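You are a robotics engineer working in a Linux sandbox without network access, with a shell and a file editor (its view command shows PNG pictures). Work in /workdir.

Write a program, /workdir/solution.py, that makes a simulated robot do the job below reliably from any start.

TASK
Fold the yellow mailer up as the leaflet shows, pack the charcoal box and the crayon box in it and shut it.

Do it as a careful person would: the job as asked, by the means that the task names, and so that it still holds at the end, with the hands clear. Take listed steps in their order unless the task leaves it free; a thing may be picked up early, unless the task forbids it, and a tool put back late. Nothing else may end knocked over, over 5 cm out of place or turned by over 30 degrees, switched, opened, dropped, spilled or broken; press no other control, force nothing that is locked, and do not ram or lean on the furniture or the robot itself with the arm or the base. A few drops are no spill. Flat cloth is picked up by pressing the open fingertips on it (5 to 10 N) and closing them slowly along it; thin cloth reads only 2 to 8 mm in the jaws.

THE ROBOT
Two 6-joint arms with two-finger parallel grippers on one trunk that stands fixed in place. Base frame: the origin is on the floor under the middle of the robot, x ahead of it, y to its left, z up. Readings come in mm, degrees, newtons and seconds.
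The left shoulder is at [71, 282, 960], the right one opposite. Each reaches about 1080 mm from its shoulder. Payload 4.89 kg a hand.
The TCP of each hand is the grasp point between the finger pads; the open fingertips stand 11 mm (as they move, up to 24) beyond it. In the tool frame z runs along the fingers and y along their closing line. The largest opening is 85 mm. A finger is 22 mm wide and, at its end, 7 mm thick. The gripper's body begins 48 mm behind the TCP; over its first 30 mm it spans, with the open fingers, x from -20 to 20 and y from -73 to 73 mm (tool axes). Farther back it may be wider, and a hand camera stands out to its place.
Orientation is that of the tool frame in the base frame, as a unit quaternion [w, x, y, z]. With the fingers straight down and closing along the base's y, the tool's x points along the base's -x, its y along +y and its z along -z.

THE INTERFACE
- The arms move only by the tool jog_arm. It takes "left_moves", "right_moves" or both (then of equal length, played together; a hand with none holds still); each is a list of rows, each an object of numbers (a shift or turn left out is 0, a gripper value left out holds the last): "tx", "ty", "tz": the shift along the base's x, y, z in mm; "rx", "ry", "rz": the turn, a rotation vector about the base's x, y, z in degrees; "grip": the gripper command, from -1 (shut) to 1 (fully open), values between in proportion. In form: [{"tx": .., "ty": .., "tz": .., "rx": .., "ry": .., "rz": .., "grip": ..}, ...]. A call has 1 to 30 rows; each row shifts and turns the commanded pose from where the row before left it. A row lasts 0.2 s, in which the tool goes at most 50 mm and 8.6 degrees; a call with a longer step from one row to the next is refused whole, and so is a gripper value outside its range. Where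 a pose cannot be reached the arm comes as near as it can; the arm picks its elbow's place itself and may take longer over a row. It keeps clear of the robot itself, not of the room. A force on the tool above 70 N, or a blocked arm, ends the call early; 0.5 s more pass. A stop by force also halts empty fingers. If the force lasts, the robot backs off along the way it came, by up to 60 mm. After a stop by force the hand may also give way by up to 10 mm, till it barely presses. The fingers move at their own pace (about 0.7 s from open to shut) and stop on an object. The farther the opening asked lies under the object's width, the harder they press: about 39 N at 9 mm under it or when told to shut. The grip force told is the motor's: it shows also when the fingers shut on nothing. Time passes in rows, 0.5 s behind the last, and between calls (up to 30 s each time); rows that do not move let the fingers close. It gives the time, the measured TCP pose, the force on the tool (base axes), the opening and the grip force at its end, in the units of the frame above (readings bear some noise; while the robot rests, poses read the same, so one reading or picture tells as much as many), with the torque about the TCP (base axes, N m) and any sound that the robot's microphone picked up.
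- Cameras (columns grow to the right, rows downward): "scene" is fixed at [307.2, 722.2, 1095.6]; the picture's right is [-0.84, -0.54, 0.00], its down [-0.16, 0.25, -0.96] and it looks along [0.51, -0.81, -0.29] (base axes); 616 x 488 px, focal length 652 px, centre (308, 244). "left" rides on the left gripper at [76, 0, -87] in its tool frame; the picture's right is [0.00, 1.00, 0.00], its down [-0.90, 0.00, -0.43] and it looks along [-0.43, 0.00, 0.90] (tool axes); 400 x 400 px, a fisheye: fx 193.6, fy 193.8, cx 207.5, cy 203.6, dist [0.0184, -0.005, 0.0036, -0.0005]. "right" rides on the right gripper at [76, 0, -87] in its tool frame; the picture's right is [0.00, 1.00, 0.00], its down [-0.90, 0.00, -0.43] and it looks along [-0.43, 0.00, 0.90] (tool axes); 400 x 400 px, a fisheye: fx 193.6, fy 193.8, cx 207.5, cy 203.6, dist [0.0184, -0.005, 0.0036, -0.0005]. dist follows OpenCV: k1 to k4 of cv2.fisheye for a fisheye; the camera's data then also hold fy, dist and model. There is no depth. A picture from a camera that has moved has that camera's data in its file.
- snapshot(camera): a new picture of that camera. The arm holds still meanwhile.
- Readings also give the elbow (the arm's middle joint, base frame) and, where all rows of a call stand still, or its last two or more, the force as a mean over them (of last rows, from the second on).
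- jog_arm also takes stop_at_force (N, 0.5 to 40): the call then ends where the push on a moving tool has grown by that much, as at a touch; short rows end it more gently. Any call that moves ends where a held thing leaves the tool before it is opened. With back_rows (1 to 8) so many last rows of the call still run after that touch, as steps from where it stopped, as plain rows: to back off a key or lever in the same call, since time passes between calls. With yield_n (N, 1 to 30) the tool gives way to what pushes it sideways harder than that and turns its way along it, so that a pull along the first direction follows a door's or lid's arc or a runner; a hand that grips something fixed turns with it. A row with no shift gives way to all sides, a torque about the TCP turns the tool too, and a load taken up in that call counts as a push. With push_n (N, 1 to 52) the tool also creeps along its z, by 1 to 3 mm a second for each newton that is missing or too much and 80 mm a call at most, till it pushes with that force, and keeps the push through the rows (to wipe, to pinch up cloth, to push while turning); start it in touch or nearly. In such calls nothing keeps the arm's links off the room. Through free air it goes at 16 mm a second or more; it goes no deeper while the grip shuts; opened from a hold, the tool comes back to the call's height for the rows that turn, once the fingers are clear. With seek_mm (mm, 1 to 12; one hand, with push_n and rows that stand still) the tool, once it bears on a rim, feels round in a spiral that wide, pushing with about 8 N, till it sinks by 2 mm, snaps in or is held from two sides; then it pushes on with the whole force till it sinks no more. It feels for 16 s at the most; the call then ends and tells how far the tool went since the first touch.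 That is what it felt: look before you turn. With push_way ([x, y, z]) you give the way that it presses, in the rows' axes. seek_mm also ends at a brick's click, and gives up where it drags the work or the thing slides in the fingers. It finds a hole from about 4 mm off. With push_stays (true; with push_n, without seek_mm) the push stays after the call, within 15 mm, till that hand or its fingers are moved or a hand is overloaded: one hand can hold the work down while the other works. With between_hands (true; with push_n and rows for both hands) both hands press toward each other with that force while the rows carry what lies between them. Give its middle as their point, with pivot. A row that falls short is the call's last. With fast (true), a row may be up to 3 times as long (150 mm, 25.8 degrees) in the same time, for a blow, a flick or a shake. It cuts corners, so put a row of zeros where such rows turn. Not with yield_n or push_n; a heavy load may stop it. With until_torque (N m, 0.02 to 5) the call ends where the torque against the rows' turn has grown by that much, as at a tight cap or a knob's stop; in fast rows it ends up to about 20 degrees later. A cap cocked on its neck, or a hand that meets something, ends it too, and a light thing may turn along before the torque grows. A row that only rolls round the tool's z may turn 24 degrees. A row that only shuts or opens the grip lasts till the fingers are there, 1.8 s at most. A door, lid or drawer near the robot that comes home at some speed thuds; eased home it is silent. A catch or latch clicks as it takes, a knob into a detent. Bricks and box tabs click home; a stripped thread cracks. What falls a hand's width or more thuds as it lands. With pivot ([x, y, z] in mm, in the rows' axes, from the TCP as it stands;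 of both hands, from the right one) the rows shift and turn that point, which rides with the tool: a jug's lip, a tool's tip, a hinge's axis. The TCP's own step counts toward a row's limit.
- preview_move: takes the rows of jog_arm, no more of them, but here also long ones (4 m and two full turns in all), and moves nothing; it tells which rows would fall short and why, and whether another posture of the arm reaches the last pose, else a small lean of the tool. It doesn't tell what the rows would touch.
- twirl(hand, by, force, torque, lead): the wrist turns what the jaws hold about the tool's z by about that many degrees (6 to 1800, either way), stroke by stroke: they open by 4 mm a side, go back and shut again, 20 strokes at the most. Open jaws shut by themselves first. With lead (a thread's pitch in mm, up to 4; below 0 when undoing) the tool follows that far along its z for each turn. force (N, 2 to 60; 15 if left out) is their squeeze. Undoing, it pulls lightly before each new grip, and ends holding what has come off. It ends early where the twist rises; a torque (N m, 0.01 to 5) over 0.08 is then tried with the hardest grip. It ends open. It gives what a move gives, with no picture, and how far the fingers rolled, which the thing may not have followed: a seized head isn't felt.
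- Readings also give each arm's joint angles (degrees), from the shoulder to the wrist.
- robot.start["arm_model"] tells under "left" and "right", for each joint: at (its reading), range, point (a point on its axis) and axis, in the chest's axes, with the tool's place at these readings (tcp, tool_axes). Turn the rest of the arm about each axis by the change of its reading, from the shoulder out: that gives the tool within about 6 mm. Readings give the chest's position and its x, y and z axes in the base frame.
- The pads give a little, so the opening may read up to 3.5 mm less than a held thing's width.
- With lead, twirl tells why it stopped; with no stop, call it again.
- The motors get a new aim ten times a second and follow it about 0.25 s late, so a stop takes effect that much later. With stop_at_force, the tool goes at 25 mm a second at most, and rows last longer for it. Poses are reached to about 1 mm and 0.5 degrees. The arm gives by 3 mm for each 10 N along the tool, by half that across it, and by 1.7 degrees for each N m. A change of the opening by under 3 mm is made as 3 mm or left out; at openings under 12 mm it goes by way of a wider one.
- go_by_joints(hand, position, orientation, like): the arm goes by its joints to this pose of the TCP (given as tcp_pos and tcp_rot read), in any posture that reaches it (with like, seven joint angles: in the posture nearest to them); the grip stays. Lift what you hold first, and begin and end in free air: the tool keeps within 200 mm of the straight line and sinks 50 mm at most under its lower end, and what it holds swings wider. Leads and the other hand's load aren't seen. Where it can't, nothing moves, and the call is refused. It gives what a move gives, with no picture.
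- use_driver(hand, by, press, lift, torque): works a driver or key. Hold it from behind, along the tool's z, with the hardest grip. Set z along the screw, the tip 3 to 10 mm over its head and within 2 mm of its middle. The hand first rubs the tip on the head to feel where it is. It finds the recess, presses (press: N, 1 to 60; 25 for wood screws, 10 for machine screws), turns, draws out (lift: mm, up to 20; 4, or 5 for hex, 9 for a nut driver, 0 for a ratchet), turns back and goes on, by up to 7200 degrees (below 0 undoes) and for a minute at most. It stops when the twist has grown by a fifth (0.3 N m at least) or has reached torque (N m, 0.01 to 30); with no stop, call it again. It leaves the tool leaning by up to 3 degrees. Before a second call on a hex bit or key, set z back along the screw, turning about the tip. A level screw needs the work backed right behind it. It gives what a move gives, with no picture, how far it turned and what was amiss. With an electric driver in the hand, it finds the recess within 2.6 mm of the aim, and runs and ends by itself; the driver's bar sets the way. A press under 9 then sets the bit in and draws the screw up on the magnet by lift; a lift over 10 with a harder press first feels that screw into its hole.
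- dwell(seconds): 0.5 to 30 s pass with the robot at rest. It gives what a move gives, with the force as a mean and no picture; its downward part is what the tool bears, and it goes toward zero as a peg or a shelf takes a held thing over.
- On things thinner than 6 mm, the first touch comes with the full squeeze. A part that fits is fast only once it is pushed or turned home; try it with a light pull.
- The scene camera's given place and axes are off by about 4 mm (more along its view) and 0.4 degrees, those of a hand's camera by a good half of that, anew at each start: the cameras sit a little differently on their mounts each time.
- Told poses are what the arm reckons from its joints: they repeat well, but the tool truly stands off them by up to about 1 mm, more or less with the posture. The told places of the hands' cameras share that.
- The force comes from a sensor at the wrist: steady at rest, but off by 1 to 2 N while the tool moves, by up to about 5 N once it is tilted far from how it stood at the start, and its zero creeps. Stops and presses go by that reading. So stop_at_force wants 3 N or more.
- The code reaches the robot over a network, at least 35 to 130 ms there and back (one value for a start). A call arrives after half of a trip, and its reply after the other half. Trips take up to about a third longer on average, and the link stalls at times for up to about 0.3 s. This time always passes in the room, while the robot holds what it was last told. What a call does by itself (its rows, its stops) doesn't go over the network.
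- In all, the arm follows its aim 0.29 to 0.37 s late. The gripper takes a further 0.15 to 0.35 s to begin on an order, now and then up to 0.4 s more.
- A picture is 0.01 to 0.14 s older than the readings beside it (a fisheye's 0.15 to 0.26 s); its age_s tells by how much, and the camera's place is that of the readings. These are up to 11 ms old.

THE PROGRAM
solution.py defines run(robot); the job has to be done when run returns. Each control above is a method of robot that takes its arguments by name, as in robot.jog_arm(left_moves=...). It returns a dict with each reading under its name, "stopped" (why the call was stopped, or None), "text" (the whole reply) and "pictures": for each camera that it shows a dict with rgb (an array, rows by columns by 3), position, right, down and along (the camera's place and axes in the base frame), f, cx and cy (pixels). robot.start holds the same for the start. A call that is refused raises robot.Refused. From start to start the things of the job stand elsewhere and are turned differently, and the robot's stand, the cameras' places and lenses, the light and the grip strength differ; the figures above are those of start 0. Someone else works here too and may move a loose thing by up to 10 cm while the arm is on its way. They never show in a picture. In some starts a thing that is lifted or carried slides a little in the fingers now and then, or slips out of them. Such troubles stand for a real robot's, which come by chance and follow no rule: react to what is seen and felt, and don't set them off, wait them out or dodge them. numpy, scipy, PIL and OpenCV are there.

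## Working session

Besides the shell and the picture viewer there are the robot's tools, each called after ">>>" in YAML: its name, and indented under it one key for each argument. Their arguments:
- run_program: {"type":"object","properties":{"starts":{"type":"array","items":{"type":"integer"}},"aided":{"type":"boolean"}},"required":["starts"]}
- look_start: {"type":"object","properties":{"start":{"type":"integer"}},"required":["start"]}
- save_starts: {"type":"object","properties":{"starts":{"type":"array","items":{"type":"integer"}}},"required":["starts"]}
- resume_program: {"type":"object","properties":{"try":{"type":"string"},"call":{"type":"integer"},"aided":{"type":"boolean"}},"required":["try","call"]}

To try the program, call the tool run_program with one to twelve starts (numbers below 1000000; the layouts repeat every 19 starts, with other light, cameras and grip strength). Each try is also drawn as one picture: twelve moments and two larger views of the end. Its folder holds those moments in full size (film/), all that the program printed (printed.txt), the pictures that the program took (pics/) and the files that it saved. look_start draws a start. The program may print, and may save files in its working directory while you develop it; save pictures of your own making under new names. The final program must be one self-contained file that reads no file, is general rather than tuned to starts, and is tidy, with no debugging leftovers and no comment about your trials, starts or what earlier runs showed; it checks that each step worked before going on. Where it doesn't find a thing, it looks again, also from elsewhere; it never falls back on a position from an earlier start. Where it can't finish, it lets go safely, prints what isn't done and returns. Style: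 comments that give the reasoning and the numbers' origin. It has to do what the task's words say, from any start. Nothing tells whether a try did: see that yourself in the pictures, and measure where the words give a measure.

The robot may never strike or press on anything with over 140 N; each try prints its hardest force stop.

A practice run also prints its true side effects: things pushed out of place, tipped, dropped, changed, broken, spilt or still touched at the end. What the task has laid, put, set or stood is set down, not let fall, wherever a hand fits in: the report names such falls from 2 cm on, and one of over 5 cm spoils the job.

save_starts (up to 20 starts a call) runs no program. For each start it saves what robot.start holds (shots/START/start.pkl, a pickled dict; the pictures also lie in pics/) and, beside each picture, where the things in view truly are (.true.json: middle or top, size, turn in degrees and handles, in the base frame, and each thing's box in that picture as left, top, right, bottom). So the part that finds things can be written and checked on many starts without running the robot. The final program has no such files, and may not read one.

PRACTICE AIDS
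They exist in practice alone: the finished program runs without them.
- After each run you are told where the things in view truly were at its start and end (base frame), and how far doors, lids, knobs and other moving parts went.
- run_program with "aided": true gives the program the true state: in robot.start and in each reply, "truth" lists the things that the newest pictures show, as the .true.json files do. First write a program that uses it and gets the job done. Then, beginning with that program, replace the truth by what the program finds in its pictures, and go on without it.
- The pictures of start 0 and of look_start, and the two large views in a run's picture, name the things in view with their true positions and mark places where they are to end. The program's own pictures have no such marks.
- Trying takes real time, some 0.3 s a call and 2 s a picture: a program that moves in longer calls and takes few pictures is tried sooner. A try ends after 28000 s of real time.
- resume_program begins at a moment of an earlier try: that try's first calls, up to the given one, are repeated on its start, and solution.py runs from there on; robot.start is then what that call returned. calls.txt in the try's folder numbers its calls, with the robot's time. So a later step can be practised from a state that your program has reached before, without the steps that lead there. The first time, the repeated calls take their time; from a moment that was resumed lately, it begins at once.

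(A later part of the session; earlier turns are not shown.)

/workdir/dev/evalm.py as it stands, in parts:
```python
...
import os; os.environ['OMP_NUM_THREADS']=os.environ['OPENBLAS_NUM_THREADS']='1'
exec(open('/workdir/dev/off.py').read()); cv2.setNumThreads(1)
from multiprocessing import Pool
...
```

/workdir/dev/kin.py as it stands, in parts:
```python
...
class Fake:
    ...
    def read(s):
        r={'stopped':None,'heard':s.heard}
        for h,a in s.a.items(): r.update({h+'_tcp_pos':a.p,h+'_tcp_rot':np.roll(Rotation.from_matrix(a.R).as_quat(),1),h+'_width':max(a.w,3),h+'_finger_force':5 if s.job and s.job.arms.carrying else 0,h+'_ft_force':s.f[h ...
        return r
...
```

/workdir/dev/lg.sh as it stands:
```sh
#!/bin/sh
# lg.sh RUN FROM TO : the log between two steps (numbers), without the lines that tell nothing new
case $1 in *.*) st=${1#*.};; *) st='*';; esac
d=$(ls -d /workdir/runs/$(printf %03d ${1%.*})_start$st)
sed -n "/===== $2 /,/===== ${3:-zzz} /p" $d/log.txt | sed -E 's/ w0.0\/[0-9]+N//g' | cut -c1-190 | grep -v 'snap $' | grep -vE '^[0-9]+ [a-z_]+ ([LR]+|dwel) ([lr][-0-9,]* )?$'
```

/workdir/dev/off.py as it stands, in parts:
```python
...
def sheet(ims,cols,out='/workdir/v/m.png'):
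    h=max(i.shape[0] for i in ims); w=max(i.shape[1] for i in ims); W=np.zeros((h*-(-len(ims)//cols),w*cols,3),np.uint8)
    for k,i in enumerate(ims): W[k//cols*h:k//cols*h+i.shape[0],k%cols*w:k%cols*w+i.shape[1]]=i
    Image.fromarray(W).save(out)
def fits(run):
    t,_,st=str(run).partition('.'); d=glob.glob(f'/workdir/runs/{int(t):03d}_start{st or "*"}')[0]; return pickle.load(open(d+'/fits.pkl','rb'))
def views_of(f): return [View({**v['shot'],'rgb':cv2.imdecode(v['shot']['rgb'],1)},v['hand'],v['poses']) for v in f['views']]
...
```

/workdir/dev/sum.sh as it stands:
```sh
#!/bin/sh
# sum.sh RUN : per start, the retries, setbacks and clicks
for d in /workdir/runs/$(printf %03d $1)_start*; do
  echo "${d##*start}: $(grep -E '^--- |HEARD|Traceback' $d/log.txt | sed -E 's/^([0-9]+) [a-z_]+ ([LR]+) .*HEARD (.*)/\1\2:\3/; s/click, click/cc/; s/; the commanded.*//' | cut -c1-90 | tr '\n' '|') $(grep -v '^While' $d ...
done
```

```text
truly, at the start (base frame, mm): yellow mailer middle [707.0, 52.0, 741.0], turned -61.0 degrees; charcoal box middle [688.0, 355.0, 748.0], turned -108.0 degrees; yellow mailer inside top [710.0, 54.0, 743.0], turned -61.0 degrees; crayon box middle [789.0, -286.0, 748.0], turned 171.0 degrees; yellow mailer left inner wall middle [614.0, 216.0, 741.0], turned to 0.0 degrees (shut 90.0, open 0.0); yellow mailer left wall top middle [630.0, 187.0, 741.0], turned to 0.0 degrees (shut 90.0, open 0.0); yellow mailer right front ear middle [689.0, -86.0, 741.0], turned to -0.0 degrees (shut 90.0, open 0.0); yellow mailer left outer wall middle [647.0, 158.0, 741.0], turned to -0.0 degrees (shut 90.0, open 0.0); yellow mailer front wall middle [633.0, 11.0, 741.0], turned to 0.0 degrees (shut 90.0, open 0.0); yellow mailer left front ear middle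 [580.0, 108.0, 741.0], turned to -0.0 degrees (shut 90.0, open 0.0); yellow mailer left back ear middle [724.0, 190.0, 741.0], turned to 0.0 degrees (shut 90.0, open 0.0); yellow mailer right outer wall middle [766.0, -54.0, 741.0], turned to -0.0 degrees (shut 90.0, open 0.0); yellow mailer right wall top middle [783.0, -83.0, 741.0], turned to 0.0 degrees (shut 90.0, open 0.0); yellow mailer right inner wall middle [799.0, -112.0, 741.0], turned to 0.0 degrees (shut 90.0, open 0.0); yellow mailer left lid wing middle [803.0, 223.0, 741.0], turned to 0.0 degrees (shut 90.0, open 0.0); yellow mailer back wall middle [780.0, 93.0, 741.0], turned to -0.0 degrees (shut 90.0, open 0.0)
truly, at the end (base frame, mm): yellow mailer right wall top middle [656.0, -89.0, 803.0], turned to 79.8 degrees (shut 90.0, open 0.0); yellow mailer left wall top middle [651.0, 87.0, 803.0], turned to 80.2 degrees (shut 90.0, open 0.0); yellow mailer right outer wall middle [656.0, -92.0, 772.0], turned to 89.6 degrees (shut 90.0, open 0.0); yellow mailer left outer wall middle [651.0, 90.0, 772.0], turned to 89.6 degrees (shut 90.0, open 0.0); yellow mailer right inner wall middle [656.0, -85.0, 774.0], turned to 99.5 degrees (shut 90.0, open 0.0); yellow mailer left inner wall middle [651.0, 83.0, 774.0], turned to 99.0 degrees (shut 90.0, open 0.0); yellow mailer lid middle [654.0, -1.0, 800.0], turned to 91.3 degrees (shut 90.0, open 0.0); yellow mailer front wall middle [599.0, -2.0, 772.0], turned to 89.2 degrees (shut 90.0, open 0.0)
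truly, parts that move: yellow mailer left inner wall turns from 90 (shut) to 0 (open) degrees: 0 at the start, 0 to 110.7 on the way, 99 at the end; yellow mailer left wall top turns from 90 (shut) to 0 (open) degrees: 0 at the start, -0.6 to 81.6 on the way, 80.2 at the end; yellow mailer right front ear turns from 90 (shut) to 0 (open) degrees: -0 at the start, -10.1 to 149.1 on the way, 89.5 at the end; yellow mailer left outer wall turns from 90 (shut) to 0 (open) degrees: -0 at the start, -0 to 91.7 on the way, 89.6 at the end; yellow mailer front wall turns from 90 (shut) to 0 (open) degrees: 0 at the start, 0 to 139.7 on the way, 89.2 at the end; yellow mailer left front ear turns from 90 (shut) to 0 (open) degrees: -0 at the start, -10.1 to 151.8 on the way, 89.5 at the end; yellow mailer left back ear turns from 90 (shut) to 0 (open) degrees: 0 at the start, -0.9 to 156 on the way, 89.5 at the end; yellow mailer right outer wall turns from 90 (shut) to 0 (open) degrees: -0 at the start, -0 to 90.4 on the way, 89.6 at the end
The mailer is folded, packed and shut.
calls 357 real 1425s step 15 again {}

start 26: the program ran to its end; ended at 837 s after 357 calls; force stops 0; side effects: none; picture: runs/044_start26/film.png
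truly, at the start (base frame, mm): yellow mailer middle [631.0, 43.0, 741.0], turned -92.0 degrees; charcoal box middle [793.0, 324.0, 748.0], turned -100.0 degrees; yellow mailer inside top [635.0, 43.0, 743.0], turned -92.0 degrees; crayon box middle [793.0, -208.0, 748.0], turned 114.0 degrees; yellow mailer right inner wall middle [626.0, -146.0, 741.0], turned to 0.0 degrees (shut 90.0, open 0.0); yellow mailer left inner wall middle [636.0, 231.0, 741.0], turned to 0.0 degrees (shut 90.0, open 0.0); yellow mailer right wall top middle [627.0, -113.0, 741.0], turned to 0.0 degrees (shut 90.0, open 0.0); yellow mailer left wall top middle [635.0, 198.0, 741.0], turned to 0.0 degrees (shut 90.0, open 0.0); yellow mailer right outer wall middle [628.0, -79.0, 741.0], turned to -0.0 degrees (shut 90.0, open 0.0); yellow mailer right front ear middle [545.0, -66.0, 741.0], turned to -0.0 degrees (shut 90.0, open 0.0); yellow mailer left outer wall middle [634.0, 164.0, 741.0], turned to -0.0 degrees (shut 90.0, open 0.0); yellow mailer right back ear middle [711.0, -71.0, 741.0], turned to 0.0 degrees (shut 90.0, open 0.0); yellow mailer left back ear middle [717.0, 152.0, 741.0], turned to 0.0 degrees (shut 90.0, open 0.0); yellow mailer left front ear middle [551.0, 156.0, 741.0], turned to -0.0 degrees (shut 90.0, open 0.0); yellow mailer left lid wing middle [801.0, 140.0, 741.0], turned to 0.0 degrees (shut 90.0, open 0.0); yellow mailer right lid wing middle [796.0, -63.0, 741.0], turned to 0.0 degrees (shut 90.0, open 0.0)
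truly, at the end (base frame, mm): yellow mailer middle [655.0, 4.0, 741.0], turned -90.0 degrees; yellow mailer left wall top middle [656.0, 92.0, 803.0], turned to 80.5 degrees (shut 90.0, open 0.0); yellow mailer right wall top middle [654.0, -84.0, 803.0], turned to 81.0 degrees (shut 90.0, open 0.0); yellow mailer left outer wall middle [656.0, 95.0, 772.0], turned to 89.6 degrees (shut 90.0, open 0.0); yellow mailer right outer wall middle [654.0, -87.0, 772.0], turned to 89.6 degrees (shut 90.0, open 0.0); yellow mailer left inner wall middle [656.0, 88.0, 774.0], turned to 98.7 degrees (shut 90.0, open 0.0); yellow mailer right inner wall middle [654.0, -80.0, 774.0], turned to 98.3 degrees (shut 90.0, open 0.0); yellow mailer left lid wing middle [656.0, 82.0, 778.0], turned to 95.0 degrees (shut 90.0, open 0.0); yellow mailer lid middle [655.0, 4.0, 800.0], turned to 91.3 degrees (shut 90.0, open 0.0); yellow mailer front wall middle [601.0, 4.0, 772.0], turned to 89.2 degrees (shut 90.0, open 0.0); leaflet middle [1064.0, 66.0, 873.0], turned -89.0 degrees
truly, parts that move: yellow mailer right inner wall turns from 90 (shut) to 0 (open) degrees: 0 at the start, 0 to 105.9 on the way, 98.3 at the end; yellow mailer left inner wall turns from 90 (shut) to 0 (open) degrees: 0 at the start, 0 to 111.8 on the way, 98.7 at the end; yellow mailer right wall top turns from 90 (shut) to 0 (open) degrees: 0 at the start, -0.7 to 98.2 on the way, 81 at the end; yellow mailer left wall top turns from 90 (shut) to 0 (open) degrees: 0 at the start, -1 to 82 on the way, 80.5 at the end; yellow mailer right outer wall turns from 90 (shut) to 0 (open) degrees: -0 at the start, -0 to 90.4 on the way, 89.6 at the end; yellow mailer right front ear turns from 90 (shut) to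 0 (open) degrees: -0 at the start, -7.7 to 146.3 on the way, 89.5 at the end; yellow mailer left outer wall turns from 90 (shut) to 0 (open) degrees: -0 at the start, -0 to 92.4 on the way, 89.6 at the end; yellow mailer right back ear turns from 90 (shut) to 0 (open) degrees: 0 at the start, -10 to 150.4 on the way, 89.5 at the end
The mailer is folded, packed and shut.
calls 357 real 1425s step 15 again {}

start 27: the program ran to its end; ended at 855 s after 367 calls; force stops 0; side effects: none; picture: runs/044_start27/film.png
truly, at the start (base frame, mm): yellow mailer middle [677.0, 42.0, 741.0], turned -151.0 degrees; charcoal box middle [763.0, 327.0, 748.0], turned 3.0 degrees; yellow mailer inside top [679.0, 38.0, 743.0], turned -151.0 degrees; crayon box middle [736.0, -369.0, 748.0], turned -155.0 degrees; yellow mailer left front ear middle [735.0, 168.0, 741.0], turned to -0.0 degrees (shut 90.0, open 0.0); yellow mailer front wall middle [637.0, 116.0, 741.0], turned to 0.0 degrees (shut 90.0, open 0.0); yellow mailer left outer wall middle [784.0, 100.0, 741.0], turned to -0.0 degrees (shut 90.0, open 0.0); yellow mailer left wall top middle [813.0, 116.0, 741.0], turned to 0.0 degrees (shut 90.0, open 0.0); yellow mailer left inner wall middle [843.0, 132.0, 741.0], turned to 0.0 degrees (shut 90.0, open 0.0); yellow mailer tuck flap middle [795.0, -175.0, 741.0], turned to -0.0 degrees (shut 90.0, open 0.0); yellow mailer right lid wing middle [668.0, -154.0, 741.0], turned to 0.0 degrees (shut 90.0, open 0.0); yellow mailer right front ear middle [540.0, 62.0, 741.0], turned to -0.0 degrees (shut 90.0, open 0.0); yellow mailer left back ear middle [814.0, 22.0, 741.0], turned to 0.0 degrees (shut 90.0, open 0.0); yellow mailer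 lid middle [757.0, -105.0, 741.0], turned to -0.0 degrees (shut 90.0, open 0.0); yellow mailer back wall middle [718.0, -32.0, 741.0], turned to -0.0 degrees (shut 90.0, open 0.0); yellow mailer right outer wall middle [570.0, -16.0, 741.0], turned to -0.0 degrees (shut 90.0, open 0.0)
truly, at the end (base frame, mm): yellow mailer right wall top middle [657.0, -89.0, 803.0], turned to 80.3 degrees (shut 90.0, open 0.0); yellow mailer left wall top middle [653.0, 86.0, 803.0], turned to 84.6 degrees (shut 90.0, open 0.0); yellow mailer right outer wall middle [657.0, -92.0, 772.0], turned to 89.6 degrees (shut 90.0, open 0.0); yellow mailer left outer wall middle [653.0, 90.0, 772.0], turned to 89.6 degrees (shut 90.0, open 0.0); yellow mailer right inner wall middle [657.0, -85.0, 774.0], turned to 98.9 degrees (shut 90.0, open 0.0); yellow mailer left inner wall middle [653.0, 83.0, 773.0], turned to 94.7 degrees (shut 90.0, open 0.0); yellow mailer left lid wing middle [654.0, 75.0, 778.0], turned to 98.0 degrees (shut 90.0, open 0.0); yellow mailer lid middle [656.0, -1.0, 800.0], turned to 91.3 degrees (shut 90.0, open 0.0); yellow mailer front wall middle [601.0, -3.0, 772.0], turned to 89.2 degrees (shut 90.0, open 0.0); leaflet middle [1044.0, 137.0, 873.0], turned -93.0 degrees
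truly, parts that move: yellow mailer left front ear turns from 90 (shut) to 0 (open) degrees: -0 at the start, -8.4 to 153.3 on the way, 89.5 at the end; yellow mailer front wall turns from 90 (shut) to 0 (open) degrees: 0 at the start, 0 to 138.9 on the way, 89.2 at the end; yellow mailer left outer wall turns from 90 (shut) to 0 (open) degrees: -0 at the start, -0 to 91.7 on the way, 89.6 at the end; yellow mailer left wall top turns from 90 (shut) to 0 (open) degrees: 0 at the start, -0.7 to 86 on the way, 84.6 at the end; yellow mailer left inner wall turns from 90 (shut) to 0 (open) degrees: 0 at the start, 0 to 110.9 on the way, 94.7 at the end; yellow mailer tuck flap turns from 90 (shut) to 0 (open) degrees: -0 at the start, -0.2 to 115.9 on the way, 88.3 at the end; yellow mailer right lid wing turns from 90 (shut) to 0 (open) degrees: 0 at the start, -19.5 to 167.4 on the way, 97.1 at the end; yellow mailer right front ear turns from 90 (shut) to 0 (open) degrees: -0 at the start, -8.4 to 149.2 on the way, 89.5 at the end
The mailer is folded, packed and shut.
calls 367 real 1481s step 15 again {}

start 28: the program ran to its end; ended at 867 s after 370 calls; force stops 0; side effects: none; picture: runs/044_start28/film.png
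truly, at the start (base frame, mm): yellow mailer middle [691.0, 82.0, 741.0], turned -127.0 degrees; charcoal box middle [671.0, 371.0, 748.0], turned -43.0 degrees; yellow mailer inside top [694.0, 79.0, 743.0], turned -127.0 degrees; crayon box middle [781.0, -293.0, 748.0], turned 105.0 degrees; yellow mailer left front ear middle [691.0, 221.0, 741.0], turned to -0.0 degrees (shut 90.0, open 0.0); yellow mailer left inner wall middle [804.0, 233.0, 741.0], turned to 0.0 degrees (shut 90.0, open 0.0); yellow mailer left wall top middle [784.0, 206.0, 741.0], turned to 0.0 degrees (shut 90.0, open 0.0); yellow mailer left outer wall middle [764.0, 179.0, 741.0], turned to -0.0 degrees (shut 90.0, open 0.0); yellow mailer front wall middle [624.0, 132.0, 741.0], turned to 0.0 degrees (shut 90.0, open 0.0); yellow mailer right inner wall middle [578.0, -69.0, 741.0], turned to 0.0 degrees (shut 90.0, open 0.0); yellow mailer right lid wing middle [764.0, -100.0, 741.0], turned to 0.0 degrees (shut 90.0, open 0.0); yellow mailer right back ear middle [691.0, -57.0, 741.0], turned to 0.0 degrees (shut 90.0, open 0.0); yellow mailer right wall top middle [598.0, -43.0, 741.0], turned to 0.0 degrees (shut 90.0, open 0.0); yellow mailer right outer wall middle [618.0, -16.0, 741.0], turned to -0.0 degrees (shut 90.0, open 0.0); yellow mailer left back ear middle [824.0, 121.0, 741.0], turned to 0.0 degrees (shut 90.0, open 0.0); yellow mailer right front ear middle [558.0, 43.0, 741.0], turned to -0.0 degrees (shut 90.0, open 0.0)
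truly, at the end (base frame, mm): yellow mailer right wall top middle [660.0, -84.0, 803.0], turned to 80.2 degrees (shut 90.0, open 0.0); yellow mailer left wall top middle [655.0, 91.0, 803.0], turned to 80.2 degrees (shut 90.0, open 0.0); yellow mailer right outer wall middle [660.0, -87.0, 772.0], turned to 89.6 degrees (shut 90.0, open 0.0); yellow mailer left outer wall middle [655.0, 95.0, 772.0], turned to 89.6 degrees (shut 90.0, open 0.0); yellow mailer right inner wall middle [660.0, -80.0, 774.0], turned to 99.1 degrees (shut 90.0, open 0.0); yellow mailer right lid wing middle [661.0, -73.0, 778.0], turned to 97.3 degrees (shut 90.0, open 0.0); yellow mailer left inner wall middle [655.0, 88.0, 774.0], turned to 99.0 degrees (shut 90.0, open 0.0); yellow mailer left lid wing middle [656.0, 80.0, 778.0], turned to 97.4 degrees (shut 90.0, open 0.0); yellow mailer lid middle [658.0, 4.0, 800.0], turned to 91.3 degrees (shut 90.0, open 0.0); yellow mailer front wall middle [603.0, 2.0, 772.0], turned to 89.2 degrees (shut 90.0, open 0.0)
truly, parts that move: yellow mailer left front ear turns from 90 (shut) to 0 (open) degrees: -0 at the start, -10.9 to 152.9 on the way, 89.5 at the end; yellow mailer left inner wall turns from 90 (shut) to 0 (open) degrees: 0 at the start, 0 to 111.4 on the way, 99 at the end; yellow mailer left wall top turns from 90 (shut) to 0 (open) degrees: 0 at the start, 0 to 81.6 on the way, 80.2 at the end; yellow mailer left outer wall turns from 90 (shut) to 0 (open) degrees: -0 at the start, -0 to 91.4 on the way, 89.6 at the end; yellow mailer front wall turns from 90 (shut) to 0 (open) degrees: 0 at the start, 0 to 140.1 on the way, 89.2 at the end; yellow mailer right inner wall turns from 90 (shut) to 0 (open) degrees: 0 at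 the start, 0 to 109.5 on the way, 99.1 at the end; yellow mailer right lid wing turns from 90 (shut) to 0 (open) degrees: 0 at the start, -19.5 to 167.7 on the way, 97.3 at the end; yellow mailer right back ear turns from 90 (shut) to 0 (open) degrees: 0 at the start, -10.5 to 150.9 on the way, 89.5 at the end
The mailer is folded, packed and shut.
calls 370 real 1492s step 15 again {}

start 29: the program ran to its end; ended at 882 s after 369 calls; force stops 0; side effects: none; picture: runs/044_start29/film.png
truly, at the start (base frame, mm): yellow mailer middle [772.0, -80.0, 741.0], turned -11.0 degrees; charcoal box middle [688.0, 325.0, 748.0], turned 42.0 degrees; yellow mailer inside top [773.0, -76.0, 743.0], turned -11.0 degrees; crayon box middle [755.0, -303.0, 748.0], turned 160.0 degrees; yellow mailer left lid wing middle [705.0, 105.0, 741.0], turned to 0.0 degrees (shut 90.0, open 0.0); yellow mailer left front ear middle [647.0, -139.0, 741.0], turned to -0.0 degrees (shut 90.0, open 0.0); yellow mailer left back ear middle [679.0, 24.0, 741.0], turned to 0.0 degrees (shut 90.0, open 0.0); yellow mailer front wall middle [755.0, -162.0, 741.0], turned to 0.0 degrees (shut 90.0, open 0.0); yellow mailer tuck flap middle [821.0, 162.0, 741.0], turned to -0.0 degrees (shut 90.0, open 0.0); yellow mailer left inner wall middle [587.0, -43.0, 741.0], turned to 0.0 degrees (shut 90.0, open 0.0); yellow mailer left wall top middle [620.0, -49.0, 741.0], turned to 0.0 degrees (shut 90.0, open 0.0); yellow mailer lid middle [805.0, 84.0, 741.0], turned to -0.0 degrees (shut 90.0, open 0.0); yellow mailer left outer wall middle [653.0, -56.0, 741.0], turned to -0.0 degrees (shut 90.0, open 0.0); yellow mailer right front ear middle [865.0, -183.0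, 741.0], turned to -0.0 degrees (shut 90.0, open 0.0); yellow mailer back wall middle [789.0, 3.0, 741.0], turned to -0.0 degrees (shut 90.0, open 0.0); yellow mailer right outer wall middle [891.0, -104.0, 741.0], turned to -0.0 degrees (shut 90.0, open 0.0)
truly, at the end (base frame, mm): yellow mailer right wall top middle [657.0, -91.0, 803.0], turned to 80.4 degrees (shut 90.0, open 0.0); yellow mailer left wall top middle [653.0, 84.0, 803.0], turned to 84.5 degrees (shut 90.0, open 0.0); yellow mailer right outer wall middle [658.0, -95.0, 772.0], turned to 89.6 degrees (shut 90.0, open 0.0); yellow mailer left outer wall middle [653.0, 87.0, 772.0], turned to 89.6 degrees (shut 90.0, open 0.0); yellow mailer right inner wall middle [657.0, -88.0, 774.0], turned to 98.9 degrees (shut 90.0, open 0.0); yellow mailer left inner wall middle [653.0, 80.0, 773.0], turned to 94.8 degrees (shut 90.0, open 0.0); yellow mailer left lid wing middle [654.0, 73.0, 778.0], turned to 96.9 degrees (shut 90.0, open 0.0); yellow mailer lid middle [655.0, -4.0, 800.0], turned to 91.3 degrees (shut 90.0, open 0.0); yellow mailer front wall middle [601.0, -5.0, 772.0], turned to 89.2 degrees (shut 90.0, open 0.0)
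truly, parts that move: yellow mailer left lid wing turns from 90 (shut) to 0 (open) degrees: 0 at the start, 0 to 166.8 on the way, 96.9 at the end; yellow mailer left front ear turns from 90 (shut) to 0 (open) degrees: -0 at the start, -10.6 to 152.5 on the way, 89.5 at the end; yellow mailer left back ear turns from 90 (shut) to 0 (open) degrees: 0 at the start, -0.8 to 153.9 on the way, 89.5 at the end; yellow mailer front wall turns from 90 (shut) to 0 (open) degrees: 0 at the start, 0 to 140 on the way, 89.2 at the end; yellow mailer tuck flap turns from 90 (shut) to 0 (open) degrees: -0 at the start, -0 to 113.3 on the way, 88.2 at the end; yellow mailer left inner wall turns from 90 (shut) to 0 (open) degrees: 0 at the start, 0 to 110.6 on the way, 94.8 at the end; yellow mailer left wall top turns from 90 (shut) to 0 (open) degrees: 0 at the start, -0.9 to 85.9 on the way, 84.5 at the end; yellow mailer lid turns from 90 (shut) to 0 (open) degrees: -0 at the start, -18.8 to 91.3 on the way, 91.3 at the end
The mailer is folded, packed and shut.
calls 369 real 1519s step 15 again {}

start 31: the program ran to its end; ended at 870 s after 367 calls; force stops 0; side effects: none; picture: runs/044_start31/film.png
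truly, at the start (base frame, mm): yellow mailer middle [634.0, 36.0, 741.0], turned -97.0 degrees; charcoal box middle [817.0, 216.0, 748.0], turned -14.0 degrees; yellow mailer inside top [638.0, 35.0, 743.0], turned -97.0 degrees; crayon box middle [790.0, -199.0, 748.0], turned 34.0 degrees; yellow mailer right inner wall middle [611.0, -152.0, 741.0], turned to 0.0 degrees (shut 90.0, open 0.0); yellow mailer right wall top middle [615.0, -119.0, 741.0], turned to 0.0 degrees (shut 90.0, open 0.0); yellow mailer left inner wall middle [658.0, 223.0, 741.0], turned to 0.0 degrees (shut 90.0, open 0.0); yellow mailer right back ear middle [703.0, -85.0, 741.0], turned to 0.0 degrees (shut 90.0, open 0.0); yellow mailer right outer wall middle [619.0, -85.0, 741.0], turned to -0.0 degrees (shut 90.0, open 0.0); yellow mailer left wall top middle [654.0, 190.0, 741.0], turned to 0.0 degrees (shut 90.0, open 0.0); yellow mailer right lid wing middle [788.0, -87.0, 741.0], turned to 0.0 degrees (shut 90.0, open 0.0); yellow mailer left outer wall middle [650.0, 156.0, 741.0], turned to -0.0 degrees (shut 90.0, open 0.0); yellow mailer right front ear middle [538.0, -64.0, 741.0], turned to -0.0 degrees (shut 90.0, open 0.0); yellow mailer left front ear middle [566.0, 156.0, 741.0], turned to -0.0 degrees (shut 90.0, open 0.0); yellow mailer left back ear middle [731.0, 135.0, 741.0], turned to 0.0 degrees (shut 90.0, open 0.0); yellow mailer back wall middle [718.0, 25.0, 741.0], turned to -0.0 degrees (shut 90.0, open 0.0)
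truly, at the end (base frame, mm): yellow mailer right wall top middle [661.0, -87.0, 803.0], turned to 79.8 degrees (shut 90.0, open 0.0); yellow mailer left wall top middle [660.0, 88.0, 803.0], turned to 84.1 degrees (shut 90.0, open 0.0); yellow mailer right outer wall middle [661.0, -90.0, 772.0], turned to 89.6 degrees (shut 90.0, open 0.0); yellow mailer left outer wall middle [660.0, 92.0, 772.0], turned to 89.6 degrees (shut 90.0, open 0.0); yellow mailer right inner wall middle [661.0, -83.0, 774.0], turned to 99.4 degrees (shut 90.0, open 0.0); yellow mailer right lid wing middle [662.0, -76.0, 778.0], turned to 97.4 degrees (shut 90.0, open 0.0); yellow mailer left inner wall middle [660.0, 85.0, 773.0], turned to 95.2 degrees (shut 90.0, open 0.0); yellow mailer left lid wing middle [661.0, 77.0, 778.0], turned to 97.1 degrees (shut 90.0, open 0.0); yellow mailer lid middle [661.0, 1.0, 800.0], turned to 91.4 degrees (shut 90.0, open 0.0); yellow mailer front wall middle [606.0, 0.0, 772.0], turned to 89.3 degrees (shut 90.0, open 0.0); yellow mailer back wall middle [714.0, 1.0, 772.0], turned to 91.1 degrees (shut 90.0, open 0.0)
truly, parts that move: yellow mailer right inner wall turns from 90 (shut) to 0 (open) degrees: 0 at the start, 0 to 109.8 on the way, 99.4 at the end; yellow mailer right wall top turns from 90 (shut) to 0 (open) degrees: 0 at the start, -1.1 to 99.3 on the way, 79.8 at the end; yellow mailer left inner wall turns from 90 (shut) to 0 (open) degrees: 0 at the start, 0 to 114.1 on the way, 95.2 at the end; yellow mailer right back ear turns from 90 (shut) to 0 (open) degrees: 0 at the start, -10.6 to 150.4 on the way, 89.5 at the end; yellow mailer right outer wall turns from 90 (shut) to 0 (open) degrees: -0 at the start, -0 to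 90.4 on the way, 89.6 at the end; yellow mailer left wall top turns from 90 (shut) to 0 (open) degrees: 0 at the start, -1 to 85.5 on the way, 84.1 at the end; yellow mailer right lid wing turns from 90 (shut) to 0 (open) degrees: 0 at the start, -19.5 to 167.8 on the way, 97.4 at the end; yellow mailer left outer wall turns from 90 (shut) to 0 (open) degrees: -0 at the start, -0 to 91.1 on the way, 89.6 at the end
The mailer is folded, packed and shut.
calls 367 real 1478s step 15 again {4: 2}
```

```bash
cd /workdir; dev/sum.sh 44 | cut -c1-220; dev/lg.sh 44.24 12 13 | cut -c1-170; dev/lg.sh 44.31 4 5 | cut -c1-170
cat > /tmp/a.py <<'E'
exec(open('/workdir/dev/off.py').read())
ims=[]
for d in sorted(glob.glob('/workdir/runs/044_start*')):
    st=d.split('start')[-1]
    f=[f for f in fits('44.'+st) if f['thing']=='mailer' and f['step']==13][-1]
    im=views_of(f)[1].shot['rgb'][60:300,0:260].copy()
    cv2.putText(im,st,(200,25),0,.8,(255,255,255),2); ims.append(im)
sheet(ims,6)
E
python3 /tmp/a.py
```

```text
19: 204L:cc|251R:cc| The mailer is folded, packed and shut.
20: 181L:cc|227R:cc| The mailer is folded, packed and shut.
21: 189L:cc|236R:cc| The mailer is folded, packed and shut.
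22: 197L:cc|243R:cc| The mailer is folded, packed and shut.
23: 182L:cc|228R:cc| The mailer is folded, packed and shut.
24: 213L:cc|260R:cc|--- SETBACK stopped in row 17 (left hand): the held thing left the tool|--- AGAIN pack the charcoal box| The mailer is folded, packed and shut.
25: 186L:cc|231R:cc| The mailer is folded, packed and shut.
26: 182L:cc|230R:cc| The mailer is folded, packed and shut.
27: 196L:cc|241R:cc| The mailer is folded, packed and shut.
28: 195L:cc|243R:cc| The mailer is folded, packed and shut.
29: 196L:cc|243R:cc| The mailer is folded, packed and shut.
31: --- AGAIN fold up the front wall|194L:cc|241R:cc| The mailer is folded, packed and shut.
===== 12 pack the charcoal box 302
   FIT charco 1.00 692.1,380.5,0.2
308 pick L w39.8/10N 
309 pick L w39.8/10N 
310 pack L  STOP stopped in row 17 (left hand): the held thing left the tool; the commanded pose is now the
--- SETBACK stopped in row 17 (left hand): the held thing left the tool; the commanded pose is now the measured one
   FIT mailer 0.84 651.5,2.0,270.3
   FIT charco 0.70 616.3,231.8,92.6
--- AGAIN pack the charcoal box
   FIT charco 1.00 616.4,231.3,92.1
335 pick L w39.8/9N 
336 pick L w39.8/10N 
337 pack L w39.8/10N 
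338 pack L w39.8/10N 
339 set_down L w39.8/9N  STOP stopped in row 6 (left hand): the force on the tool changed by as much as was asked; the c
   FIT mailer 0.83 651.9,2.1,270.3
===== 13 fold in the left wing 352
===== 4 fold up the front wall 90
94 lift_edge R l-2,-5,31 r2,-1,4 
95 lift_edge R l-3,-5,31 r0,-6,1 
96 lift_edge R l-3,1,30 r2,-12,-2 
   FIT mailer 0.94 652.5,0.3,271.9 F=1
--- AGAIN fold up the front wall
109 lift_edge R l-3,4,30 r2,-1,6 
110 lift_edge R l-3,5,29 r-1,-6,2 
111 lift_edge R l-3,6,29 r1,-12,0 
112 lift_edge R l-3,6,29 r1,-7,2 
115 front_wall R w42.0/3N l-3,6,29 r1,-10,7 
116 front_wall dwel l-2,6,29 r0,-8,6 
   FIT mailer 0.88 653.1,1.2,272.0 F=83
===== 5 fold in the right ears 122
```

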